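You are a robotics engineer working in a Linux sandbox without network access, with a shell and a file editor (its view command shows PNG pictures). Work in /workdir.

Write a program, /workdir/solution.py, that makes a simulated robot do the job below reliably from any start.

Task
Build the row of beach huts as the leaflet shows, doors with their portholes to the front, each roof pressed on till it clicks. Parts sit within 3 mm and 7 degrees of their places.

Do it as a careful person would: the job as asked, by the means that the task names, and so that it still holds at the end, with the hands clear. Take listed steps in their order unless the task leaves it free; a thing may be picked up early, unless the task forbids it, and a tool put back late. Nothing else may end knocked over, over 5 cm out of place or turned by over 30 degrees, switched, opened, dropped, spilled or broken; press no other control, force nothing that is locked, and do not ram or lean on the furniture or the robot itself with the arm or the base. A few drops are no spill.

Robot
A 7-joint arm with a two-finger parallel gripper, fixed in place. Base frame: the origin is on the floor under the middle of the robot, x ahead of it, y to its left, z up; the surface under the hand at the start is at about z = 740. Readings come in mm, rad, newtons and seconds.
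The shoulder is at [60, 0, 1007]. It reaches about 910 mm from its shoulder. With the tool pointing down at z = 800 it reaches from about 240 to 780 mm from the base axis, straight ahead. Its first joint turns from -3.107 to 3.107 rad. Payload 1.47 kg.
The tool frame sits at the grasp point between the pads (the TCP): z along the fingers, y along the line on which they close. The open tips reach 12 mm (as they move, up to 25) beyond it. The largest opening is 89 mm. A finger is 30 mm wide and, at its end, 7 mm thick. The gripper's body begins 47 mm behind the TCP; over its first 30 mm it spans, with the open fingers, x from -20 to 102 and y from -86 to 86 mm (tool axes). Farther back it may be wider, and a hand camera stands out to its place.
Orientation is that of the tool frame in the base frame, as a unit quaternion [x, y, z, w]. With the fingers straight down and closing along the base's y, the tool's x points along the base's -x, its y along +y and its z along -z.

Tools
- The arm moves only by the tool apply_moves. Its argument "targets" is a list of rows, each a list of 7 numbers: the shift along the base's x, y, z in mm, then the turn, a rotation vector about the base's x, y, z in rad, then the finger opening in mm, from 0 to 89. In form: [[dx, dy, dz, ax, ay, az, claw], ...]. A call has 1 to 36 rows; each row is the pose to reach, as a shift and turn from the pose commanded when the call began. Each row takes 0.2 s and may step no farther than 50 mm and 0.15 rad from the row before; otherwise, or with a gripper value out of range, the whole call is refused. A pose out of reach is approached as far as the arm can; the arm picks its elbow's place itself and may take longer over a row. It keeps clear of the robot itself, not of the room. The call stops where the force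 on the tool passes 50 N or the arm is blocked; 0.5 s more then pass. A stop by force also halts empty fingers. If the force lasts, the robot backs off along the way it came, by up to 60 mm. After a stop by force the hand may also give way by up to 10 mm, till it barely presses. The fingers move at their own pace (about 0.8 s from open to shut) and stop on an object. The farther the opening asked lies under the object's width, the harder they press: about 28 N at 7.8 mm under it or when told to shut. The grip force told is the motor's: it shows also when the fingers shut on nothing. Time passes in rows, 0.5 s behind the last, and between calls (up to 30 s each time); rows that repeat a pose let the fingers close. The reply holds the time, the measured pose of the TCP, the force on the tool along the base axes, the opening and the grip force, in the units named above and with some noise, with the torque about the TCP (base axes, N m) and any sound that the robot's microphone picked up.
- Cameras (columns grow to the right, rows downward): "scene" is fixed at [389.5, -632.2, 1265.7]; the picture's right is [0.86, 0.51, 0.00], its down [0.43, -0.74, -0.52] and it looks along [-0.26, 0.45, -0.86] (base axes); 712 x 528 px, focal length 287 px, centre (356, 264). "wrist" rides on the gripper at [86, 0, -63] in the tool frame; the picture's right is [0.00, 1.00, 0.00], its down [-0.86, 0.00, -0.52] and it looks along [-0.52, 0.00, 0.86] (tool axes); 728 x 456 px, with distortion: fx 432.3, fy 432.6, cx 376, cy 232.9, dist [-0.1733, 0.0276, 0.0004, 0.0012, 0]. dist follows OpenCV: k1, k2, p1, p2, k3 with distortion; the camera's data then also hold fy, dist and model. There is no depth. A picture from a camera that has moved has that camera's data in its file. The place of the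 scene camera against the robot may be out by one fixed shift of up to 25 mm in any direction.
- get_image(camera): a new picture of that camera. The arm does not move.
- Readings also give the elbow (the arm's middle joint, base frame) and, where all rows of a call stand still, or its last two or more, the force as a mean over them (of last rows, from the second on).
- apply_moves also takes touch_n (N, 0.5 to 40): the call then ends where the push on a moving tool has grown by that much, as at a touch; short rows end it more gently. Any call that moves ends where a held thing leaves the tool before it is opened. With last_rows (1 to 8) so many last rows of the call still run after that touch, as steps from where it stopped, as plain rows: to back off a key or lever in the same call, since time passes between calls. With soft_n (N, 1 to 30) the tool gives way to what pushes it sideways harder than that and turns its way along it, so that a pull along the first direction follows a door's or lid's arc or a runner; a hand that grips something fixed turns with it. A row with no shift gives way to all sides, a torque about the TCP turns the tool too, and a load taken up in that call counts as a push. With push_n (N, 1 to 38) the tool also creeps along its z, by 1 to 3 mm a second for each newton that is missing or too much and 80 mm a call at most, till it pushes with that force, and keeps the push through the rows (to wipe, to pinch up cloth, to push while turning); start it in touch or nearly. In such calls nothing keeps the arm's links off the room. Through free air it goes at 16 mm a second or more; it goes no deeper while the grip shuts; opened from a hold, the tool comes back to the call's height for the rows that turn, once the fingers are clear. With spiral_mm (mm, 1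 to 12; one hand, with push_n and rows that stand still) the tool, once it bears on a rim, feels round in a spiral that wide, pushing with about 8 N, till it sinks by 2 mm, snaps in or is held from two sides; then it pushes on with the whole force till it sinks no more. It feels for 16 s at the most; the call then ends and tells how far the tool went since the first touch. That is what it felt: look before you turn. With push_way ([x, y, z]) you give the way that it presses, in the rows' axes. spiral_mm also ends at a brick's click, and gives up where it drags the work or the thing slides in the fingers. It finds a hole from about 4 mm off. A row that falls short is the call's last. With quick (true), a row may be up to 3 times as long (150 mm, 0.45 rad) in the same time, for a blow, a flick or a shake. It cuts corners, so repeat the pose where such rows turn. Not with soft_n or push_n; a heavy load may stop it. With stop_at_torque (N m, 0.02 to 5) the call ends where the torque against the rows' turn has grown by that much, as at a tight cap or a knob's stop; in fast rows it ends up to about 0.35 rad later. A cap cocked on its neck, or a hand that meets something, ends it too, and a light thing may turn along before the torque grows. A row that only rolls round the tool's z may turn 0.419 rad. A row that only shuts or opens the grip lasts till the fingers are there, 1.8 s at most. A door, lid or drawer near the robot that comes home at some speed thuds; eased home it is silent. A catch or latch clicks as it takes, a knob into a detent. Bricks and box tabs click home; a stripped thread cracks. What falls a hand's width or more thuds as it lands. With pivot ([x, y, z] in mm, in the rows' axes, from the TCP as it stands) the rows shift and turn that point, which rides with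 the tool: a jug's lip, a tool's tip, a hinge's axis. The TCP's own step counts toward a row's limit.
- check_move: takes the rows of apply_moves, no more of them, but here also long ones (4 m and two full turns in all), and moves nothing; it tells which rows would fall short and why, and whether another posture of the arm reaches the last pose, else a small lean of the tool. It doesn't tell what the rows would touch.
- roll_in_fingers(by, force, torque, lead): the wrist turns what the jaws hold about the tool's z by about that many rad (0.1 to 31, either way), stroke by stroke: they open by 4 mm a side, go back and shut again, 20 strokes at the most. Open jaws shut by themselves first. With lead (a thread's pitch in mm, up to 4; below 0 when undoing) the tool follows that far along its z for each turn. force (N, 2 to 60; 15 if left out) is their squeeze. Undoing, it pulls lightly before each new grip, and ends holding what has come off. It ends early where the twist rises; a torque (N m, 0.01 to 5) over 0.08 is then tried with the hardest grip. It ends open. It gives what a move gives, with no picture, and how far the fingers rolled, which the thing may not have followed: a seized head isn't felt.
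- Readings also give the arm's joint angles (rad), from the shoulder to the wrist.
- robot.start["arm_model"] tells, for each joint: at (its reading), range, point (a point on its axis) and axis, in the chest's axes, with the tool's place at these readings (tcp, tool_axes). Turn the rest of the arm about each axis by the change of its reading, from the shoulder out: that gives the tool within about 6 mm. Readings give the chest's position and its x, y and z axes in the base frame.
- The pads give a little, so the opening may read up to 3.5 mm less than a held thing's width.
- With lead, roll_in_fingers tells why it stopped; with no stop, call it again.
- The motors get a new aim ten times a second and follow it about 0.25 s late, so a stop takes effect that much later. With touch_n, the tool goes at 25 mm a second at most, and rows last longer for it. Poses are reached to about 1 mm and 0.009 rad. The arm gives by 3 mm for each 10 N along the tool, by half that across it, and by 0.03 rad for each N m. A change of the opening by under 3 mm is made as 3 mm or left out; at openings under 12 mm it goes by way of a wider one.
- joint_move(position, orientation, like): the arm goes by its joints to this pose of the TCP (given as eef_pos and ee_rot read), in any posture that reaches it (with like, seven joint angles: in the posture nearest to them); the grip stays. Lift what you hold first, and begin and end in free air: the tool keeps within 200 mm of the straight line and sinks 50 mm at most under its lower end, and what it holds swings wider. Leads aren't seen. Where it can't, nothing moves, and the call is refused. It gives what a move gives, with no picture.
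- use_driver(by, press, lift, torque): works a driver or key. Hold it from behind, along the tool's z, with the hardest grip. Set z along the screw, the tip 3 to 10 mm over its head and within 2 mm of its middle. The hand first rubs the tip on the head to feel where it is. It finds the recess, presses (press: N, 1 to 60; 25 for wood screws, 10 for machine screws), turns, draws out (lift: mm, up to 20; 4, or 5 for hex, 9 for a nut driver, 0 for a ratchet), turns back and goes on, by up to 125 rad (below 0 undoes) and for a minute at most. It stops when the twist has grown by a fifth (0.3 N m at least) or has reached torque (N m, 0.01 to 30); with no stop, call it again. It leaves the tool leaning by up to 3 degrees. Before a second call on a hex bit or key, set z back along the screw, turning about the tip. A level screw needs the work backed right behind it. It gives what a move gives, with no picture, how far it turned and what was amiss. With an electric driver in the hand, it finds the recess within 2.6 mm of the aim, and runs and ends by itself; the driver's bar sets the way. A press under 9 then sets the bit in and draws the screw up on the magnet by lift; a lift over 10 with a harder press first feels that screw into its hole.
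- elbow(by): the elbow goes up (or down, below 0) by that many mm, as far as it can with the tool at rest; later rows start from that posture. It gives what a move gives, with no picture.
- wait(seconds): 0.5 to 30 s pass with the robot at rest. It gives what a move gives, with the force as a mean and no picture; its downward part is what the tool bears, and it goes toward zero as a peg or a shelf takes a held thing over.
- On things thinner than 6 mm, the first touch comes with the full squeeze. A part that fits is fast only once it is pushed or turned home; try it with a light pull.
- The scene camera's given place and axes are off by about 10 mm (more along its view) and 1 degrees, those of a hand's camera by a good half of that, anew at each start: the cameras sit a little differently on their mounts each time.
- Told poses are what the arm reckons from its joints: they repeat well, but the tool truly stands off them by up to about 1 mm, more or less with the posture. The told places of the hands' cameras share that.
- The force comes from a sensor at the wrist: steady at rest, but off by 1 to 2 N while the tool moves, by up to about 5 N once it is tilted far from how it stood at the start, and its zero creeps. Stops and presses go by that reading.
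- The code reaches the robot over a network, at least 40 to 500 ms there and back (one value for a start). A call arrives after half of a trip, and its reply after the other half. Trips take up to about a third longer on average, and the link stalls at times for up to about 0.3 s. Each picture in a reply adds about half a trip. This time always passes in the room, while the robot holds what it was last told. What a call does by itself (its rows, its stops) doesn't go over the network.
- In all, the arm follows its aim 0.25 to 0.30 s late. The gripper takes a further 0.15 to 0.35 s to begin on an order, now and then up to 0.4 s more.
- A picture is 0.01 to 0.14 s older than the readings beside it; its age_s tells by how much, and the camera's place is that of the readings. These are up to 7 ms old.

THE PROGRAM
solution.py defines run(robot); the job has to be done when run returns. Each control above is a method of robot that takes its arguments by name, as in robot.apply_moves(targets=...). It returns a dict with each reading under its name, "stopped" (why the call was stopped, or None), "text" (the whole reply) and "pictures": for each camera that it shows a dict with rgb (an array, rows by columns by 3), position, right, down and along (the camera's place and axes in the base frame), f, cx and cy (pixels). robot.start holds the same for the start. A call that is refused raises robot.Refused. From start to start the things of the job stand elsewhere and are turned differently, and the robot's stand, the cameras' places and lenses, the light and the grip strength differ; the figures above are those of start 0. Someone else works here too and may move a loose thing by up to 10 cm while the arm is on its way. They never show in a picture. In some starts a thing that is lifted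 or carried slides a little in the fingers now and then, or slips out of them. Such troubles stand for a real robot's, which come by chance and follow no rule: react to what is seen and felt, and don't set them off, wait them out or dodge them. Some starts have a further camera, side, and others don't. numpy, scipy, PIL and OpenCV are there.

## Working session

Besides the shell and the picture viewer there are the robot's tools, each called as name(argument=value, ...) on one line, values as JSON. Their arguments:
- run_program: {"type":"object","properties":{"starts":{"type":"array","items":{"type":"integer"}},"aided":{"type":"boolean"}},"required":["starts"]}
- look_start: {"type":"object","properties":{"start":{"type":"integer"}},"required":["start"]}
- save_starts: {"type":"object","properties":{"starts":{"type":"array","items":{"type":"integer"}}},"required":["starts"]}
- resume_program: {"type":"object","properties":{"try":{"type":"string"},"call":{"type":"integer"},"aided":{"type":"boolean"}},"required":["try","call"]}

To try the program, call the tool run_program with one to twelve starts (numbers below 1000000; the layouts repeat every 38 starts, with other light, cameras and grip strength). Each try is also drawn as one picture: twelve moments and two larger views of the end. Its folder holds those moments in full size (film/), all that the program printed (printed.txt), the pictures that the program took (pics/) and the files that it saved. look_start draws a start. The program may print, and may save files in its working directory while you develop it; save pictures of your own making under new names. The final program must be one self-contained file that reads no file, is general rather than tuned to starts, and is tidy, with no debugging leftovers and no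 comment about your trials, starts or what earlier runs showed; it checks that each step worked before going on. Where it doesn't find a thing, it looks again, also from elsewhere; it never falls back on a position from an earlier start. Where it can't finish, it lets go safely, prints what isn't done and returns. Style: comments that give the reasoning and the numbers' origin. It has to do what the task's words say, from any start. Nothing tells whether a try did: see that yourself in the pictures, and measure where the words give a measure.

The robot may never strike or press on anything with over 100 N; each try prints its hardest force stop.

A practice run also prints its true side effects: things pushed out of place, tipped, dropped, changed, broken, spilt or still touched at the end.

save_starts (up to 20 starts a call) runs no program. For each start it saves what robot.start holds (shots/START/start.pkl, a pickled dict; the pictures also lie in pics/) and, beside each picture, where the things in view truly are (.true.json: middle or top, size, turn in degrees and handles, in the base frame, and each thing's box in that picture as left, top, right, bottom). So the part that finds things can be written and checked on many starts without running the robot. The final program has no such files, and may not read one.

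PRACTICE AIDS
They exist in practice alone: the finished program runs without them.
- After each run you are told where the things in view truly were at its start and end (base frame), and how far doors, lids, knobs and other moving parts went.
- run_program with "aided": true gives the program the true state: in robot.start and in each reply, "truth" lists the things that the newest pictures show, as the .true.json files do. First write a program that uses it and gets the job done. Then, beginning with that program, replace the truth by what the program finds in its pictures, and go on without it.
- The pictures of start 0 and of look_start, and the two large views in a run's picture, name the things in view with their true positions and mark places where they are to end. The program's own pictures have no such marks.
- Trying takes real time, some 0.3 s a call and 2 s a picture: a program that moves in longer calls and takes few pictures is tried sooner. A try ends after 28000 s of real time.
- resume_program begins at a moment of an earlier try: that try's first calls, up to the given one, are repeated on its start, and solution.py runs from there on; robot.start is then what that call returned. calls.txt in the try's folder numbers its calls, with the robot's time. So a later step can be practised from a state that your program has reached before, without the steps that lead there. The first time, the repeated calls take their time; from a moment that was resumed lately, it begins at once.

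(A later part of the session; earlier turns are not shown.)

View /workdir/runs/021_start4/film.png

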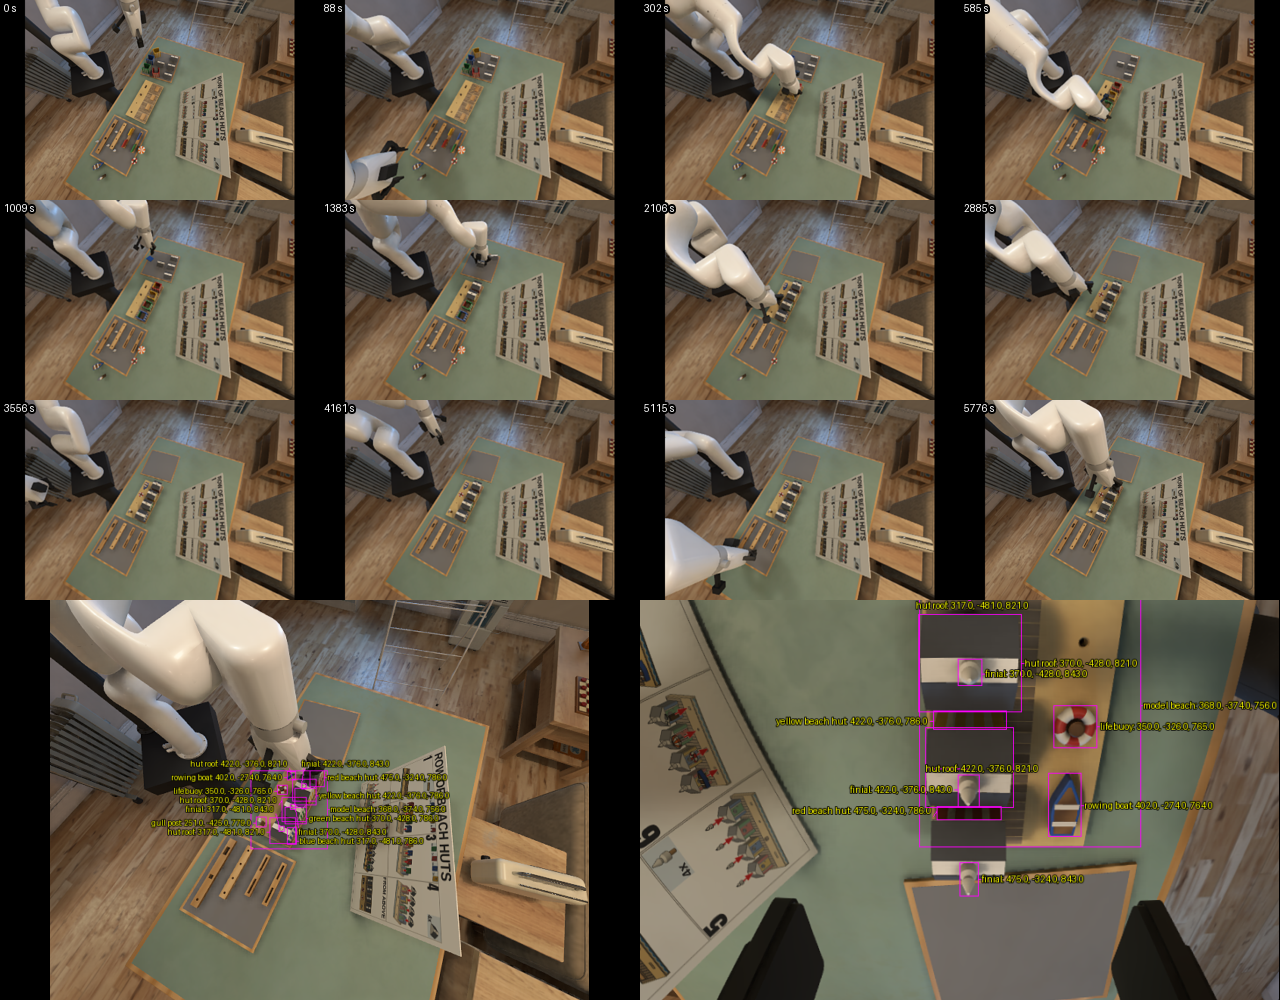

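```bash
cd /workdir; cat src/g_survey.py
```

```text
# ----------------------------------------------------------------------------------------
# Taking stock
# ----------------------------------------------------------------------------------------


def calibrate(views, beach):
    """Fits the camera's place on the hand and the beach's pose to views from all round it.

    The beach's height has been felt and it lies level. Each view may stray by 0.3 mm, since
    the arm's reckoning does. Returns the mount and the share of edges met in each view.
    """
    count = len(views)
    spread = np.r_[20, 20, 0.1, 0.002, 0.002, 0.2, [8] * 3, [0.02] * 3, ([0.3] * 3 + [0.001] * 3) * count]
    total = np.zeros(len(spread))
    for reach in (30, 20, 12, 6, 3, 3):
        outlines, motion = [Outline(view, beach, [], reach) for view in views], []
        for i, (view, outline) in enumerate(zip(views, outlines)):
            own = -outline.motion(view.eye) @ np.kron(np.eye(2), view.cam[:3, :3])
            motion.append(np.hstack([outline.motion(beach.middle), own, np.kron(np.eye(count)[i], own)]))
        step, met = align(outlines, np.vstack(motion), np.diag(spread ** -2.0), -total, reach)
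        total += step
        beach.T, mount = nudge(step[:6], beach.middle) @ beach.T, pose(total[6:9], total[9:12])
        for view, stray in zip(views, total[12:].reshape(-1, 6)):
            view.cam = view.told @ mount @ pose(stray[:3], stray[3:])
    return mount, np.array([m.mean() for m in np.split(met, np.cumsum([o.count for o in outlines])[:-1])])


def read_leaflet(view, sheet):
    """The colours of the huts and of the doors from left to right, or None where they aren't plain.

    Steps 2 and 3 draw them in a falling row each. The eight spots are slid over the sheet till all
    are strongly coloured, which also sets the sheet's own pose right.
    """
    spots = [(round(first + 20.2 * i), round(207.5 - 2.2 * i)) for first in (-77.6, 21.5) for i in range(4)]
    x, z = np.mgrid[-160:165, 175:235]
    tone = view.tone(view.read(view.project(apply(sheet.T @ SHEET, np.dstack([x, 0 * x, z])))))
    hues = unit(PAINT_TONE[[PAINTS.index(c) for c in COLOURS], :2] * (1, 2))
    strength = cv2.blur((tone[..., :2] - np.median(tone[..., :2], (0, 1))) * (1, 2) @ hues.T, (9, 9))
    under = np.array([strength[u + 80:u + 241, v - 195:v - 154] for u, v in spots])
    orders = np.array(list(itertools.permutations(range(4))))
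    fits = [row[np.arange(4), :, :, orders].min(1) for row in (under[:4], under[4:])]
    worst = np.minimum(fits[0].max(0), fits[1].max(0))
    u, v = np.unravel_index(worst.argmax(), worst.shape)
    if worst[u, v] < 0.35:
        return None
    sheet.T = sheet.T @ pose((u - 80, 0, 0))
    return [[COLOURS[c] for c in orders[fit[:, u, v].argmax()]] for fit in fits]



class GiveUp(Exception):
    """The job can't go on; the text says why."""


class Survey:
    """Finds the beach, the leaflet, the trays and the parts. Places are in the beach's frame."""

    BARE = np.array([80, -35, 0])    # bare sand between two sockets, where the beach's height is felt
    # The trays stand on either side of the beach; strays lie round them or farther out.
    NEAR = ((350, 30), (350, -160), (0, -190), (-350, -140), (-350, 30))
    FAR = ((400, 210), (-400, 210), (0, 30), (570, -60), (-570, -60), (200, -340), (-200, -340))

    def __init__(self, room):
        self.room, self.arm = room, room.arm
        self.beach = Body("beach", Shape(beach_solids(), 4))
        self.missing = kit()
        self.turns = itertools.cycle((30, 210, 70, 250))    # no place is seen twice from the same sides

    def look(self, place, turn, distance, lean=0):
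        """A view of a place, with the camera turned by so many degrees from facing the leaflet."""
        B = self.room.beach.T
        return self.room.look_at(apply(B, place), heading(B[:3, 1]) + turn * DEG, distance, lean * DEG)

    def bearings(self):
        """Finds the beach and sets the camera true on it; returns the leaflet's rows of colours."""
        room = self.room
        for room.beach in self._guesses():
            # Until it has been seen, the leaflet is taken for a wall wherever it might stand.
            wall = Shape([("white", apply(SHEET, box(both(320), (0, 2), (0, 300))))], 20)
            room.leaflet = Body("leaflet", wall, room.beach.T @ pose((0, 120, -20)))
            colours = self._read()
            if colours and any(self._gauge(attempt) for attempt in range(3)):
                return colours
        raise GiveUp("the beach and its leaflet weren't found")

    def _guesses(self):
        """Rough poses of the beach: from the start's pictures, then from a look all round."""
        room = self.room

        def locate(views):
            return locate_flat(self.beach, [Evidence(view) for view in views],
                               (300, 0, room.table + 20), 900, 10, np.arange(36) * 10 * DEG)

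        pictures = [self.arm.robot.start["pictures"][name] for name in ("scene", "wrist")]
        fits = [locate([View(p, table_tone(p))]) for p in pictures if table_tone(p) is not None]
        for beach, _ in sorted(fits, key=lambda fit: -fit[1]):
            yield beach
        views = [room.look_at(480 * level(a) + room.table * EZ, a + 1.2, 520) for a in np.arange(-3, 4) * 0.55]
        if any(views):
            yield locate([view for view in views if view])[0]

    def _read(self):
        room = self.room
        for turn in (20, -20):
            B, wide = room.beach.T, self.look((0, 90, 40), turn, 400, 15)
            if not wide:
                continue
            T = locate_sheet([Evidence(wide)], B @ pose((0, 190, -20)), heading(B[:3, 0]))
            sheet = Body("leaflet", Shape(sheet_solids(), 6), T)
            room.leaflet = Body("leaflet", Shape(easel_solids(), 20), T)
            close = room.look_at(apply(T @ SHEET, 170 * EZ), heading(T[:3, 1]) - 0.75 * turn * DEG, 270, 25 * DEG)
            if not close:
                continue
            # Reading sets the sheet right sideways; its outline, fitted before and after, does the rest.
            for _ in range(2):
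                refine(sheet, [wide, close], spread=(15, 15, 4, 0.02, 0.02, 0.1), reaches=(30, 16, 8, 4, 3))
                colours = read_leaflet(close, sheet)
            if colours:
                room.leaflet.T = sheet.T
                return colours
        return None

    def fit_beach(self, views, slack, others=()):
        """Fits the beach, with what is built on it, within about slack mm.

        Returns the share of edges met and the pose. The long edges fit wherever the beach stands
        along them, so those along it and those across it are counted apart, and the worse is told.
        """
        beach, *built = (body.at(body.T) for body in (self.room.beach, *self.room.built))
        refine(beach, views, others, (slack, slack, 0.3, 1e-4, 1e-4, slack / 150), (4 * slack, 2 * slack, 4, 3),
               beach.T[:3, :3], built)
        motion, met = beach.edges
        weight = np.minimum(abs(motion[:, :2]), 1.5)
        return (met @ weight / (weight.sum(0) + 1)).min(), pose(beach.T[:3, 3], heading(beach.T[:3, 0]) * EZ)

    def find_beach(self, views):
        """Finds the beach in these views within 130 mm of where it was; tells whether it did."""
        room, old = self.room, self.room.beach.T
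        room.move_beach(locate_flat(self.beach, [Evidence(view) for view in views], old[:3, 3], 130, 4,
                                    heading(old[:3, 0]) + np.arange(-45, 46, 3) * DEG)[0].T)
        met, T = self.fit_beach(views, 6)
        room.move_beach(T)
        log(f"    find beach {met:.2f}", (T - old)[:3, 3].round(1)) #D
        return met > 0.2

    def _gauge(self, attempt):
        """Feels the beach's height, then fits the camera's mount; tells whether all views agree."""
        room, arm = self.room, self.arm
        view = self.look((0, -10, 0), -25 + 40 * attempt, 240 + 50 * attempt)
        if not view:
            return False
        self.find_beach([view])
        felt = self._feel()
        views = [self.look((x, -10, 0), turn, 200)
                 for x, turn in ((-60, -50), (-60, -110), (0, 180), (60, 110), (60, 40))]
        views = [view for view in views if view]
        if felt is None or len(views) < 3:
            return False
        self.find_beach(views)
        if norm(apply(inverse(room.beach.T), felt) - self.BARE) > 15:
            return False    # it was moved meanwhile, so the fingers may have met something else
        room.beach.T = pose(np.r_[room.beach.T[:2, 3], felt[2]], heading(room.beach.T[:3, 0]) * EZ)
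        mount, met = calibrate(views, room.beach)
        log("gauge", felt, mount[:3, 3], met) #D
        if met.min() < 0.3:
            return False
        arm.mount, room.table = mount, felt[2] - 20
        balances = [view.own_balance for view in views if view.own_balance is not None]
        room.balance = np.median(balances or [room.balance], 0)
        return True

    def _feel(self):
        """The point at which the finger tips touch the bare sand, or None."""
        room, arm, B = self.room, self.arm, self.room.beach.T
        arm.grip(14)
        above = apply(B, self.BARE) + (tip_reach(14) + 16) * EZ
        for turn in (0, math.pi):
            T = pose(above, pointing_down(heading(B[:3, 0]) + turn))
            postures = arm.kinematics.postures(T)
            if postures and room.travel(shifted(T, 50 * EZ), postures[0][1]):
                touched = arm.creep(T, 25) or arm.creep(shifted(T, -30 * EZ))
                felt = apply(arm.T, tip_reach(arm.opening) * EZ)
                arm.claw = OPEN
                arm.line(shifted(T, 50 * EZ))
                return felt if touched else None
        return None

    def views_of(self, place, distance=330, height=-10):
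        """Three views of a place, from all round."""
        first = next(self.turns)
        views = [self.look((*place, height), first + a, distance) for a in (0, 120, 240)]
        return [view for view in views if view]

    def take_stock(self):
        """Finds the trays and every part."""
        room, B = self.room, self.room.beach.T
        views = [view for place in self.NEAR for view in self.views_of(place)]
        room.trays = []
        for side in (1, -1):
            centre = apply(B, (330 * side, -70, -12))
            facing = [view for view in views if view.within(view.project(centre), 30)]
            evidence = [Evidence(view) for view in facing]
            fits = [locate_flat(Body("tray", Shape(tray_solids() + racks, 5)), evidence, centre, 150, 4,
                                heading(B[:3, 0]) + np.arange(-30, 31, 3) * DEG) for racks in ([], rack_solids())]
            tray = max(fits, key=lambda fit: fit[1])[0]
            met = refine(tray, facing, spread=(5, 5, 0.1, 0.0005, 0.0005, 0.05), reaches=(24, 12, 6, 3))
            log("tray", [f[1] for f in fits], met) #D
            room.trays.append(tray)
        self._pick_out(views, (0, -70), (600, 300), False)
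        self.search(self.FAR)

    def search(self, places):
        """Looks for the missing parts at one place after the other, till none is missing."""
        for place in places:
            if self.missing:
                self._pick_out(self.views_of(place, 290), place, (200, 200), True)

    def _pick_out(self, views, place, half, fallen):
        room = self.room
        if len(views) < 2:
            return
        aloft = fallen and bool(room.built) and (abs(np.array(place)) < (300, 200)).all()
        stock = Stock(views, room.bodies, room.beach.T @ pose((*place, 0)), half, room.table, bool(aloft))
        for model in sorted(self.missing, key=lambda m: list(KINDS).index(m.kind)):
            kind = KINDS[model.kind]
            part = stock.find(model, kind.rests + kind.mishaps * fallen)
            if part and not convincing(part): log("    doubtful", part, apply(inverse(room.beach.T), part.middle).round(), round(part.likeness, 1), round(part.met, 2)) #D
            # A doubtful fit is put to the test of closer views.
            if part and (convincing(part) or fallen and self.confirm(part, self.around(part.middle, 210))):
                stock.take(part)
                self.missing.remove(model)
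                room.loose.append(part)
                room.ground(part)
                log("found", part, apply(inverse(room.beach.T), part.middle).round(), round(math.acos(min(1, part.T[2, 2])) / DEG), round(part.likeness, 1), round(part.met, 2)) if fallen else None #D
        log("missing", *self.missing) #D

    def confirm(self, part, views):
        """Fits a part to new views; tells whether they show it about where it was."""
        if not views:
            return False
        others = [body for body in self.room.bodies if body is not part]
        seen = settle(part, [Evidence(view, others) for view in views], others, 3)
        log("    seen", part, (seen.middle - part.middle).round(1), (turn_between(part.T, seen.T) / DEG).round(1), f"{seen.likeness:.1f} {seen.met:.2f}") #D
        if convincing(seen):
            part.T = seen.T
            self.room.ground(part)
        return convincing(seen)

    def shows(self, part, views):
        """Tells whether these views show a built part at its place, give or take its play."""
        others, seen = [body for body in self.room.bodies if body is not part], part.at(part.T)
        views = [view for view in views if view.within(view.project(part.middle), 20)]
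        met = refine(seen, views, others, (0.7, 0.7, 0.5, 0.01, 0.01, 0.02), (4, 3))
        if views: judge(seen, [Evidence(view, others) for view in views], met); log("    shows", part, len(views), (seen.middle - part.middle).round(1), f"{seen.likeness:.1f} {seen.met:.2f}") #D
        return bool(views) and convincing(judge(seen, [Evidence(view, others) for view in views], met))

    def check_beach(self, views, others=()):
        """Tells whether new views show the beach about where it was; if not, it is found again."""
        room = self.room
        met, T = self.fit_beach(views, 2, others)
        if met < 0.3:    # a true fit meets 0.25 to 0.5 of the edges, a false one under 0.18
            met, T = max((met, T), self.fit_beach(views, 6, others), key=lambda fit: fit[0])
        log("    beach", (T - room.beach.T)[:3, 3].round(1), f"{met:.2f}") #D
        if met > 0.2:
            room.move_beach(T)
            return True
        for _ in range(3):
            # The camera aims high of the beach, since what is held hides the picture's lower half.
            views, old = self.views_of((0, 0), 330, 130), room.beach.T
            if views and self.find_beach(views):
                return False
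            room.move_beach(old)
        raise GiveUp("the beach wasn't found again")

    def around(self, point, distance=290):
        """Three views of a point of the room, from all round."""
        x, y, z = apply(inverse(self.room.beach.T), point)
        return self.views_of((x, y), distance, z)

    def forget(self, part):
        self.room.loose.remove(part)
        self.missing.append(part)

    def review(self, point):
        """Takes stock anew round a point where something went amiss, and farther off if need be."""
        room = self.room
        place, views = apply(inverse(room.beach.T), point)[:2], self.around(point)
        if views and (abs(place) < (230, 160)).all():
            self.check_beach(views, room.loose)
        for part in [part for part in room.loose if norm(part.middle - point) < 130]:
            if not self.confirm(part, views):
                self.forget(part)
        if self.missing:
            self._pick_out(views, place, (200, 200), True)
        self.search([place + 130 * level(a)[:2] for a in (0.8, 2.4, 3.9, 5.5)])
        self.search(sorted(self.NEAR + self.FAR, key=lambda other: norm(other - place)))
```

```bash
cd /workdir; grep -v "refused\|missing" runs/021_start4/log.txt | tail -32 | cut -c1-170; cat dev/vw.py
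```

```text
    shows yellow door 4 [-0.3  0.8  0.8] -0.1 0.48
    shows yellow door 3 [-0.4  0.6 -0.3] 1.4 0.51
    shows blue hut 4 [-0.2 -0.4 -0.4] 1.0 0.40
    shows green hut 4 [-0.2 -0.5 -0.1] 0.7 0.32
    shows yellow hut 4 [-0.1  0.2  0.1] 0.5 0.31
    shows red hut 4 [-0.3  0.1  0.1] 0.6 0.37
    sits [  3.    4.  -12.3] [ -0.   -0.2 180. ]
    beach [-0.1 -0.8  0.9] 0.32
    shows gull 4 [-0.  -0.7 -0.7] 1.4 0.25
    shows buoy 4 [ 0.2 -1.  -0.9] 2.3 0.49
    shows boat 3 [ 0.1  0.1 -0.1] 2.0 0.43
    shows finial 4 [ 0.2 -0.1  0.5] 0.3 0.29
    shows finial 4 [-0.6 -0.   0.6] 0.3 0.31
    shows finial 4 [ 0.  -0.3  0.7] 0.0 0.29
    shows finial 3 [-0.   0.3  0.6] 0.4 0.35
    shows roof 4 [-0.3  0.   0.3] 2.2 0.45
    shows roof 4 [ 0.  -0.6 -0.1] 2.3 0.54
    shows roof 4 [ 0.4 -0.5 -0. ] 1.9 0.52
    shows roof 4 [-0.1  0.3 -0.3] 1.6 0.51
    shows green door 4 [ 0.2 -0.3  0.3] 0.5 0.32
    shows green door 3 [ 0.1  0.8 -0.1] 0.4 0.36
    beach [ 0.4  0.7 -0.9] 0.37
found blue door [-58.  25.  13.] 0 2.1 0.46
found green door [115.  29.  17.] 6 2.2 0.61
    shows red door 4 [ 0.3 -0.3  0.9] 1.2 0.33
    shows yellow door 4 [ 0.4 -0.4  1. ] 1.2 0.45
    shows blue hut 4 [-0.7 -0.5  0.9] 0.8 0.36
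    shows green hut 4 [-0.6 -0.5  1.1] 0.6 0.28
    shows yellow hut 4 [-0.7 -0.4  0.8] 0.4 0.25
    shows yellow hut 3 [-0.4  0.1 -0.6] 0.7 0.37
    shows red hut 4 [-0.1 -0.9  0.4] 0.7 0.29
peak MB 508 cpu 441
exec(open('/workdir/dev/tools.py').read())
BEACH=Body('beach',Shape(beach_solids(),4)); KIT=kit()
def model(k,c=''): return [m for m in KIT if m.kind==k and m.colour==c][0]
def views(run,only=None):
    import glob
    out=[]
    for i,(jpg,d,bl,T,*rest) in enumerate(pickle.load(open(glob.glob(f'/workdir/runs/{run}*/views.pkl')[0],'rb'))):
        if only is not None and i not in only: out.append(None); continue
        v=View.__new__(View); v.__dict__.update(d); v.rgb=cv2.imdecode(jpg,1).astype(np.float32); v.blinds=[Body('finger',FINGER,t) for t in bl]; v.tool=T; v.rest=rest; out.append(v)
    return out
def bodies(v):
    return [(model(k,c) if k!='beach' else BEACH).at(T) for k,c,T in v.rest[1] if k not in('tray','leaflet')]
def held(v): return [model(*v.rest[2][:2]).at(v.tool@v.rest[2][2])] if v.rest[2] else []
def show(V,idx,cols=2,sc=0.95,box_=(0,0,728,456)):
    sheet([draw(V[i],[b for b in bodies(V[i]) if V[i].within(V[i].project(b.middle),-200)]+held(V[i]),box_=box_,sc=sc) for i in idx],cols)
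def room_of(start,v):
    class R: pass
    r=R(); r.start=pickle.load(open(f'/workdir/shots/{start%38}/start.pkl','rb')); room=Room(r)
    room.arm.T=room.arm.aim=v.tool; n=0
    for k,c,T in v.rest[1]:
        if k=='beach': room.beach=BEACH.at(T); room.table=T[2,3]-20
        elif k=='leaflet': room.leaflet=Body(k,Shape(easel_solids(),20),T)
        elif k=='tray': room.trays.append(Body(k,Shape(tray_solids()+(rack_solids() if n==0 else []),5),T)); n+=1
        else:
            b=model(k,c).at(T); p=apply(inverse(room.beach.T),b.middle)
            (room.built if abs(p[0])<148 and abs(p[1])<75 else room.loose).append(b)
    if v.rest[2]: room.held=model(*v.rest[2][:2]).at(v.rest[2][2])
    return room

def light(run):
    """the logged states without their pictures"""
    import glob,types
    return [types.SimpleNamespace(tool=T,rest=rest) for jpg,d,bl,T,*rest in pickle.load(open(glob.glob(f'/workdir/runs/{run}*/views.pkl')[0],'rb'))]
```

```bash
cd /workdir; sed -n '/^def judge/,/^def settle/p' src/d_find.py; grep -h "shows" runs/02[01]*/log.txt | awk '{k=$2; if ($3=="door"||$3=="hut") k=$2" "$3; print k, $(NF-1), $NF}' | python3 -c "
import sys,collections,numpy as np
d=collections.defaultdict(list)
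for l in sys.stdin:
    *k,a,b=l.split(); d[' '.join(k)].append((float(a),float(b)))
for k,v in d.items():
    v=np.array(v); print(k,len(v),'likeness',np.sort(v[:,0])[:5],'met',np.sort(v[:,1])[:5])
"
```

```text
def judge(body, evidence, met):
    """Notes on a body how well it explains the views; its merit weighs colours and edges together."""
    odds, area = sum(e.score(body, np.zeros((1, 3)), body.shape.radius / 16)[:, 0] for e in evidence)
    body.likeness, body.met = odds / max(area, 1), met
    body.merit = max(odds + 0.5 * area, 0) * met / len(evidence)
    return body


def convincing(body, leeway=0.0):
    likeness, met = KINDS[body.kind].proof
    return body.likeness > likeness - 3 * leeway and body.met > met * (1 - leeway)


def buried(body, others):
    """Whether more of a body lies within other things than a peg in its hole would."""
    skin = apply(body.T, body.shape.skin[::5])
    return np.any([other.distance(skin) < -1 for other in others], 0).mean() > 0.35


def settle(body, evidence, others, slack=5):
gull 8 likeness [1.3 1.4 1.4 1.4 1.5] met [0.25 0.3  0.31 0.31 0.33]
parasol 7 likeness [2.1 2.1 2.2 2.3 2.3] met [0.57 0.59 0.6  0.6  0.62]
buoy 9 likeness [2.3 2.3 2.4 2.4 2.4] met [0.49 0.57 0.61 0.62 0.63]
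boat 9 likeness [2.  2.1 2.1 2.1 2.1] met [0.43 0.51 0.52 0.53 0.53]
finial 36 likeness [-0.2 -0.2 -0.2 -0.1 -0.1] met [0.29 0.29 0.31 0.35 0.39]
roof 36 likeness [1.4 1.4 1.4 1.6 1.6] met [0.45 0.51 0.52 0.53 0.54]
green door 17 likeness [0.  0.1 0.2 0.3 0.4] met [0.32 0.35 0.36 0.38 0.41]
red door 17 likeness [0.  0.1 0.3 0.3 0.4] met [0.33 0.36 0.38 0.41 0.42]
blue door 16 likeness [0.  0.1 0.1 0.2 0.3] met [0.1  0.11 0.55 0.55 0.56]
yellow door 17 likeness [-0.1  0.1  0.1  0.1  0.3] met [0.43 0.44 0.45 0.46 0.47]
blue hut 9 likeness [0.7 0.8 0.8 1.  1. ] met [0.36 0.39 0.39 0.4  0.4 ]
green hut 9 likeness [0.6 0.7 0.7 0.9 0.9] met [0.28 0.32 0.32 0.35 0.37]
yellow hut 10 likeness [0.4 0.5 0.6 0.7 0.7] met [0.25 0.31 0.31 0.32 0.32]
red hut 9 likeness [0.6 0.7 0.9 0.9 0.9] met [0.29 0.37 0.37 0.38 0.39]
```

```bash
cd /workdir; cat src/i_build.py
```

```text
# ----------------------------------------------------------------------------------------
# Handling a part
# ----------------------------------------------------------------------------------------


class Mishap(Exception):
    """A pick or a placing didn't go as planned; the text says what was seen or felt."""


def fit_held(held, tool, view, known):
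    """The part in the hand as a view shows it, given its pose in the room if it has kept its place.

    Flat pads leave it free only to slide along them and to turn about the line on which they
    close. So an edge counts by how far these motions shift it, and the less likely a motion is
    (none, straight down, any), the better it has to fit.
    """
    evidence, side = Evidence(view, known), tool[:3, 1]
    down = unit(side[2] * side - EZ + 0.01 * tool[:3, 2])
    axes = np.array([np.cross(side, down), side, down]).T

    def fit(P, aside, sink, turn, doubt):
        body = held.at(P)
        met = refine(body, [view], (), (aside, 0.5, sink, 0.005, turn, 0.005), (6, 4, 3), axes)
        motion, edges = body.edges
        weight = np.minimum(norm(motion[:, ::2] * (1, 1, 0.04)), 2) + 0.05
        slide, twist = (body.middle - held.middle) @ axes, norm(turn_between(held.T, body.T))
        doubt += 0.012 * (abs(slide[0]) + max(0, -slide[2])) + 0.1 * twist
        body.worth = weight @ edges / weight.sum() + 0.1 * judge(body, [evidence], met).likeness - doubt
        return body

    fits = [fit(held.T, 0.2, 0.2, 0.005, 0)]
    fits += [fit(shifted(held.T, s * down), 0.15, 2, 0.003, 0.07) for s in np.arange(1.5, 20, 2.5)]
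    steps, tries = np.linspace(-12, 12, 13), []
    shifts = box(steps, [0], steps) @ axes.T
    for angle in range(-48, 49, 8):
        body = held.at(turned(held.T, angle * DEG * side, apply(tool, 15 * EZ)))
        score = evidence.score(body, shifts, held.shape.radius / 14)[0]
        score = score - 0.002 * abs(score.max()) * norm(shifts)
        tries.append((score.max(), shifted(body.T, shifts[score.argmax()])))
    tries = [P for _, P in sorted(tries, key=lambda t: -t[0])[:3]]
    fits += [fit(P, 3, 3, 0.2, 0.17) for P in (held.T, *tries)]
    best = max(fits, key=lambda body: body.worth)
    log("    held", *(f"{((b.middle - held.middle) @ axes).round(1)} {turn_between(held.T, b.T) @ axes[:, 1] / DEG:.1f} {b.likeness:.1f} {b.worth:.2f}{'*' * (b is best)} |" for b in (max(g, key=lambda b: b.worth) for g in (fits[:1], fits[1:9], fits[9:]))), "SLID" * (best is not fits[0])) #D
    return best


class Hand:
    """Takes parts up and sets them down."""

    def __init__(self, room, survey):
        self.room, self.arm, self.survey = room, room.arm, survey
        self.trouble = None    # the place to look at if what is under way goes amiss
        self.origin = None     # the plan by which the held part was taken up

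    def pick(self, plan):
        """Takes a part up; tells False if a close look shows that it calls for another plan."""
        room, arm, part, grasp, way = self.room, self.arm, plan.part, plan.grasp, plan.pick.way
        self.trouble, arm.claw = part.middle, OPEN
        # One view is across the fingers, and one along them from where they then go down.
        across = plan.pick.T[:3, 1] * np.sign(np.cross(part.middle, plan.pick.T[:3, 1])[2])
        side = room.look_at(part.middle, heading(across), 190)
        arm.claw = plan.pick.opening
        if not room.travel(plan.pick.back(), plan.postures[0]):
            raise Mishap("the hand didn't get there")
        if abs(arm.opening - arm.claw) > 2:
            arm.grip(arm.claw)
        before = part.T
        if not self.survey.confirm(part, [view for view in (side, room.view()) if view]):
            raise Mishap("it isn't where it was")
        if KINDS[part.kind].round and not len(KINDS[part.kind].flats):    # its spin needn't be followed
            change = swing(before[:3, 2], part.T[:3, 2])
        else:
            change = turn_between(before, part.T)
        centre = apply(before, part.shape.middle)
        T = shifted(turned(plan.pick.T, change, centre), part.middle - centre)
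        if norm(part.middle - centre) > 4 or norm(change) > 8 * DEG:
            return False
        arm.line(shifted(T, HOVER * way))
        if arm.creep(shifted(T, 4 * way), 25, 4) or arm.creep(T, 7):
            log("    short by", arm.T[:3, 3] - T[:3, 3], arm.force) #D
            if not arm.is_at(T, 2.5):
                arm.line(shifted(T, HOVER * way), 10)
                raise Mishap("the fingers met something on the way down")
            arm.shift(0.6 * way)
        # 8 mm under the width gives the hardest grip, and a lost part then shows as a narrower opening.
        arm.grip(grasp.least - 4.4)
        log("    grip", arm.opening, grasp.width, arm.force, (arm.T[:3, 3] - T[:3, 3]).round(1)) #D
        if not grasp.least < arm.opening < grasp.width + 2.5:
            arm.grip(plan.pick.opening)
            arm.line(shifted(T, HOVER * way), 10)
            raise Mishap("the fingers didn't close on it")
        # The pads centre the part between them.
        room.loose.remove(part)
        self.origin = plan
        room.held = part.at(shifted(inverse(T) @ part.T, (inverse(arm.T) @ T)[:3, 3] * (1, 0, 1)))
        self.carry(arm.shift(14 * EZ, 5) or arm.shift((HOVER - 14) * EZ))
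        return True

    def gripping(self):
        return self.room.held is not None and self.arm.opening > self.arm.claw + 2

    def carry(self, stopped):
        """Checks a move with a part in the hand."""
        room = self.room
        if not self.gripping():
            self.trouble = apply(self.arm.T, room.held.middle) * (1, 1, 0) + room.table * EZ
            self.survey.missing.append(room.held)
            room.held = None
            raise Mishap("it slipped out of the fingers")
        if stopped:
            raise Mishap("the hand was stopped on its way")

    def planner(self, margin=0.0):
        held, arm = self.room.held, self.arm
        grasp = Grasp(inverse(held.T), round(arm.opening, 1), 0)
        return Planner(self.room, held.at(arm.T @ held.T), grasp, margin)

    def look(self):
        """Takes a view and notes how the part sits in the fingers; returns both."""
        room, view = self.room, self.room.view(show_held=True)
        held = fit_held(room.held.at(self.arm.T @ room.held.T), self.arm.T, view, room.bodies)
        room.held.T = inverse(self.arm.T) @ held.T
        return view, held

    def let_go(self, opening, way, P):
        """Opens the fingers and backs off; returns the part, which is expected to come to rest at P."""
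        room, arm = self.room, self.arm
        part = room.held.at(P)
        arm.shift(0.5 * EZ)
        arm.grip(opening)
        room.held, self.trouble = None, part.middle
        room.loose.append(part)
        if not arm.shift(10 * way, 5):
            arm.shift((HOVER - 10) * way)
        return part

    def lower(self, by):
        """Goes down by so much at most, till the part or the fingers touch."""
        arm = self.arm
        if not arm.creep(shifted(arm.aim, (12 - by) * EZ), 25):
            arm.creep(shifted(arm.aim, -12 * EZ))
        self.carry(None)

    def set_aside(self, plan):
        room, arm = self.room, self.arm
        self.carry(not room.travel(shifted(plan.place.T, 35 * EZ), plan.postures[1]))
        self.look()
        T = plan.goal @ inverse(room.held.T)
        if norm(turn_between(T, plan.place.T)) < 10 * DEG:
            self.carry(arm.line(shifted(T, (35 + plan.rise) * EZ)))
        self.lower(35 + 5 * (plan.rise == 0))
        part = self.let_go(plan.place.opening, plan.place.way, shifted(arm.T @ room.held.T, -plan.rise * EZ))
        if not self.survey.confirm(part, [room.view()]):
            raise Mishap("it didn't stay as it was set down")

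    def free(self):
        """Sets down what is held: in the open if that can be done, else where it came from."""
        for attempt in (self._park, self._put_back):
            try:
                if self.room.held:
                    self.carry(None)
                    attempt()
            except Mishap as mishap:
                print(f"While setting a part down: {mishap}.")
                log("    free:", mishap) #D

    def _park(self):
        self.arm.shift(40 * EZ, 10)
        self.look()
        plan = self.planner().aside()
        if plan:
            self.set_aside(plan)

    def _put_back(self):
        room, arm, plan = self.room, self.arm, self.origin
        if not room.travel(shifted(plan.pick.T, HOVER * EZ), plan.postures[0]):
            # In whatever attitude, the part is at least brought over the place where it lay.
            arm.shift(np.clip(room.table + 250 - arm.T[2, 3], 0, 250) * EZ)
            arm.shift((plan.part.middle - apply(arm.T, room.held.middle)) * (1, 1, 0))
        self.lower(apply(arm.T @ room.held.T, room.held.shape.all)[:, 2].min() - room.table + 3)
        self.let_go(plan.pick.opening, EZ, arm.T @ room.held.T)

    def insert(self, T, entry, ring, snap):
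        """Lowers the held part by entry mm from its seat's mouth to T; tells whether it got there.

        Seats have about 0.5 mm of play, as much as the arm's scatter; so where the part comes
        down on the rim, it is lifted and tried again on a ring round the aim. snap is how far
        short it may stop because the rest is to be pressed.
        """
        arm = self.arm
        for tap in [np.zeros(3)] + [0.7 * ring * level(2.4 * i) for i in range(3 + 3 * ring)]:
            here = shifted(T, tap)
            self.carry(arm.line(shifted(here, (entry + 2.5) * EZ), 8))
            arm.creep(shifted(here, max(entry - 6, -1.5) * EZ), touch=4)
            self.carry(None)
            log(f"    tap {(tap @ T[:3, :3])[:2].round(1)} left {(arm.T - T)[2, 3]:.1f} of {entry:.1f}", arm.force, ((arm.T - here)[:3, 3] * (1, 1, 0) @ T[:3, :3])[:2].round(1)) #D
            if (arm.T - T)[2, 3] < max(entry - 2.5, 1.0) and self._push_home(here, entry, snap):
                return True
        return False

    def _push_home(self, T, entry, snap):
        """Takes a part that has entered on to T; tells whether it got there.

        Chamfers and the arm's give let it sink by 3.5 mm even on the rim, so only below that is
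        it pushed harder.
        """
        arm, entered = self.arm, entry - min(entry - snap - 1, 4)
        if 5 < (arm.T - T)[2, 3] < entered:
            arm.creep(shifted(T, 2 * EZ), 12, 5)
        for touch, low, high in ((6, snap + 0.5, entry), (12, snap + 1.5, entered)):
            if low < (arm.T - T)[2, 3] < high:
                arm.creep(shifted(T, -1.5 * EZ), touch=touch)
                log(f"    in: left {arm.T[2, 3] - T[2, 3]:.1f}", arm.force) #D
        self.carry(None)
        return (arm.T - T)[2, 3] < min(snap + 2.5, entered)

    def press(self, roof):
        """Presses a roof on with the finger tips on its ridge, since it would slide between the pads.

        Push fits take up to 35 N. Tells whether it clicked.
        """
        room, arm = self.room, self.arm
        ridge = roof.T[:3, 1] * np.sign(roof.T[:3, 1] @ arm.T[:3, 1])
        for turn in (-90, 90):
            T = pose(apply(roof.T, (22 + tip_reach(20)) * EZ), pointing_down(heading(ridge) + turn * DEG))
            postures = arm.kinematics.postures(T)
            arm.claw, clicks = 20, arm.clicks
            if postures and room.travel(shifted(T, 25 * EZ), postures[0][1]):
                break
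        else:
            return False
        if not arm.creep(shifted(T, 9 * EZ), 25):
            arm.creep(shifted(T, -2 * EZ))
        log("    ridge at", (arm.T - T)[2, 3].round(1), end=" ") #D
        for force in (18, 28, 38, 38):
            if arm.clicks == clicks and (arm.T - T)[2, 3] < 5.5:
                arm.press(force)
                log("pressed", force, (arm.T - T)[:3, 3].round(1), (turn_between(T, arm.T) / DEG).round(1), arm.force, end=" ") #D
        arm.line(shifted(T, 30 * EZ), 6)
        log() #D
        return arm.clicks > clicks
```

```bash
cd /workdir; sed -n '36,80p' runs/021_start2/log.txt | cut -c1-150; echo; sed -n '33,82p' runs/021_start3/log.txt | cut -c1-150
```

```text
    seen green hut [ 0.3  0.5 -0.7] [ 0.1 -0.2 -1.2] 2.0 0.51
    grip 52.0 52.6 [ 0.7 -0.4 -0.4] [-0.7 -0.   0.5]
SABOTAGE green hut
  MISHAP green hut: it slipped out of the fingers call 148 view 45
    beach [ 0.2 -0.5 -0.4] 0.36
found green hut [20. 34. 30.] 8 1.8 0.47
missing
    sits [-16.6  -5.7   3.6] [-5.6  5.9 -0.5]
blue hut: cost 0.6 tilts 10/10 w52.6 rise 0 call 155 view 48
    seen blue hut [ 0.2  0.3 -0.8] [ 0. -0. -1.] 2.0 0.51
    grip 52.0 52.6 [ 0.7 -0.6 -0.2] [ 0.1 -0.1  0.3]
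    held [ 0.2 -0.1 -0.6] -0.4 2.6 0.75* | [ 0.2 -0.1 -0.6] -0.4 2.6 0.66 | [ 0.2 -0.1 -0.8] -0.6 2.6 0.59 | 
    beach [0.6 0.8 0.2] 0.14
    find beach 0.34 [-0.4 -0.4 -0.5]
    held [ 0.1  0.  -0.1] -0.2 2.6 0.76* | [ 0.1  0.  -0.1] -0.2 2.6 0.69 | [ 0.1  0.  -0.2] -0.2 2.6 0.60 | 
    beach [0.8 0.9 0.6] 0.14
    find beach 0.34 [0.1 0.  0.3]
    held [-0.1  0.   0.8] 0.6 2.3 0.54 | [-0.3  0.   2.5] -0.9 2.6 0.63* | [-0.4  0.   2. ] -1.6 2.6 0.58 | SLID
    beach [0.5 1.2 0.3] 0.13
    find beach 0.38 [-0.1  0.   0.1]
    held [-0.5 -0.1  0.1] -0.9 1.8 0.32 | [-0.2 -0.1  9.2] -0.2 2.1 0.35 | [-1.6 -0.1  5.8] -5.7 2.4 0.55* | SLID
    beach [0.9 0.9 0.1] 0.15
    find beach 0.38 [ 0.1 -0.   0.1]
    held [0.  0.  0.7] 0.2 2.1 0.47 | [-0.1  0.   4.4] -0.8 2.5 0.58 | [-0.6 -0.   3.5] -2.4 2.5 0.58* | SLID
    beach [0.8 1.  0.1] 0.19
    find beach 0.34 [-0.2  0.  -0.5]
    held [-0.  0.  0.] 0.0 2.5 0.76* | [-0.  0.  0.] 0.0 2.5 0.69 | [-0.  0.  0.] 0.0 2.5 0.59 | 
    beach [1.  0.8 0.4] 0.21
    held [0. 0. 0.] 0.1 2.5 0.75* | [0.  0.  0.1] 0.1 2.5 0.68 | [0.  0.  0.1] 0.1 2.5 0.58 | 
    beach [-0.8  0.4 -0.3] 0.10
    find beach 0.33 [-1.1 -1.  -0.3]
  MISHAP blue hut: it couldn't be lined up call 223 view 75
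    held [-0.1  0.   0.1] -0.0 2.4 0.66* | [-0.1  0.   0.1] -0.0 2.4 0.59 | [-0.1  0.   0.1] -0.0 2.4 0.49 | 
    held [ 0.   0.  -0.1] -0.0 2.3 0.58* | [ 0.   0.  -0.1] -0.0 2.3 0.51 | [ 0.   0.  -0.1] -0.0 2.3 0.41 | 
    seen blue hut [-0.6 -0.3 -0.3] [-0.1  0.1  0. ] 2.3 0.33
    seen roof [ 0.2 -0.2 -0.7] [-0. -0.  0.] 1.5 0.44
    seen blue hut [-0.1 -0.3 -0.5] [ 0.  -0.   0.2] 2.3 0.42
    sits [-17.3  -5.8   4.1] [-5.6  5.9 -0.6]
green hut: cost 1.9 tilts 8/0 w52.6 rise 0 call 243 view 81
    seen green hut [-0.1  0.1  0. ] [-0.1  0.  -0. ] 1.9 0.42
    grip 52.0 52.6 [ 0.5 -0.2 -0.4] [0.4 0.1 0.2]
    held [ 0.3  0.1 -0.6] 0.1 2.0 0.62* | [ 0.4  0.1 -0.7] 0.0 2.0 0.55 | [ 0.4  0.1 -0.8] 0.0 2.0 0.45 | 
    beach [1.  0.9 0.9] 0.41
    held [ 0.1  0.  -0.1] -0.0 1.4 0.54* | [ 0.1  0.  -0.1] -0.0 1.4 0.47 | [ 0.1  0.  -0.2] -0.1 1.4 0.37 | 
    beach [-0.1 -0.   0.4] 0.41

    grip 52.1 52.6 [0.2 0.1 0.4] [ 0.2  0.3 -0.2]
SABOTAGE green hut
  MISHAP green hut: it slipped out of the fingers call 138 view 41
    beach [-0.   0.1 -0.4] 0.37
found green hut [33. 51. 31.] 8 1.4 0.4
missing
    sits [-4.2 11.1  4.9] [ 1.8  8.2 -1.1]
blue hut: cost 0.2 tilts 0/0 w52.6 rise 0 call 146 view 44
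    seen blue hut [-0.  -0.1 -0. ] [-0.  -0.1 -0.5] 2.2 0.49
    grip 52.1 52.6 [ 0.2 -0.1  0.4] [ 0.2  0.3 -0. ]
    held [-0.6  0.  -0.3] -0.6 2.6 0.77* | [-0.4  0.1 -0.3] -0.4 2.6 0.68 | [-0.6 -0.  -0.4] -0.8 2.6 0.61 | 
    beach [ 0.3 -0.   0.1] 0.27
    held [-0.  -0.  -0.1] -0.1 2.5 0.77* | [-0.   0.  -0.1] -0.1 2.5 0.70 | [-0.  -0.  -0.1] -0.1 2.5 0.60 | 
    beach [-0.4  0.5  0.1] 0.11
    find beach 0.39 [-0.2 -0.3 -0.2]
    held [-0.  -0.1 -0. ] -0.1 2.6 0.79* | [-0.  0. -0.] -0.1 2.5 0.72 | [-0.  -0.1 -0.1] -0.1 2.6 0.62 | 
    beach [0.1 0.4 0.3] 0.28
    held [0.  0.1 0. ] 0.0 2.4 0.78* | [0.  0.1 0. ] 0.0 2.4 0.71 | [0.  0.1 0. ] 0.0 2.4 0.61 | 
    beach [-0.4  0.6 -0.2] 0.12
    find beach 0.31 [-0.1 -0.6 -0.4]
    held [-0.  -0.1  0. ] -0.0 2.6 0.79* | [-0. -0.  0.] -0.0 2.5 0.73 | [-0.1 -0.1  0. ] -0.0 2.6 0.62 | 
    beach [0.4 0.5 0.6] 0.28
    held [ 0.  0. -0.] 0.0 2.4 0.77* | [ 0.  0. -0.] 0.0 2.4 0.70 | [ 0.  0. -0.] 0.0 2.4 0.59 | 
    beach [-0.4  0.7 -0.1] 0.13
    find beach 0.34 [-0.4 -0.4 -0.8]
    held [-0.   0.1 -0. ] -0.0 2.6 0.79* | [-0.   0.1  0. ] -0.0 2.5 0.72 | [-0.   0.1  0. ] -0.1 2.6 0.62 | 
    beach [0.1 0.7 0.7] 0.27
  MISHAP blue hut: it couldn't be lined up call 194 view 62
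    held [-0.   0.1  0.1] 0.0 2.6 0.80* | [-0.   0.1  0.1] 0.1 2.6 0.73 | [-0.1  0.   0.1] 0.1 2.6 0.63 | 
    held [ 0.   0.3 -0. ] 0.1 2.1 0.51* | [ 0.   0.3 -0.1] 0.0 2.1 0.44 | [ 0.1  0.3 -0.1] 0.1 2.1 0.34 | 
    seen blue hut [-0.5 -0.  -0.3] [-0.   0.  -0.7] 2.1 0.29
    seen roof [ 0.2  0.5 -0. ] [-0.  -0.2  0.2] 1.0 0.44
    seen blue hut [ 0.3 -0.3 -0.4] [-0.   0.1 -0.3] 2.2 0.45
    sits [-4.  11.1  4.6] [ 1.8  8.2 -1.1]
green hut: cost 0.8 tilts 8/0 w52.6 rise 0 call 214 view 68
    seen green hut [ 1.5  1.7 -1.6] [-4.4 -1.4  3.9] 0.7 0.15
  MISHAP green hut: it isn't where it was call 218 view 70
    beach [-0.3 -0.1 -0.6] 0.39
    seen green hut [ 1.   5.6 -1.7] [-8.1 -3.2  0.1] 1.6 0.43
    sits [-9.3  8.6  3.5] [-6.3  4.9 -1.6]
blue hut: cost 0.9 tilts 0/0 w52.6 rise 0 call 226 view 73
    seen blue hut [ 0.5 -0.3  0.5] [0.  0.  2.3] -2.7 0.03
  MISHAP blue hut: it isn't where it was call 230 view 75
    seen roof [ 0.3 -0.1 -0.3] [ 0.  -0.1 -0.2] 1.0 0.42
    seen blue hut [ 2.2 -0.1  2.2] [-0.  -0.  -0.9] -2.5 0.03
found blue hut [-339.  -80.   14.] 0 2.1 0.42
missing
    sits [-9.3  8.6  3.5] [-6.3  4.9 -1.6]
green hut: cost 0.8 tilts 8/0 w52.6 rise 0 call 238 view 78
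    seen green hut [0.1 0.4 0.2] [ 0.1 -0.  -0.2] 2.1 0.47
```

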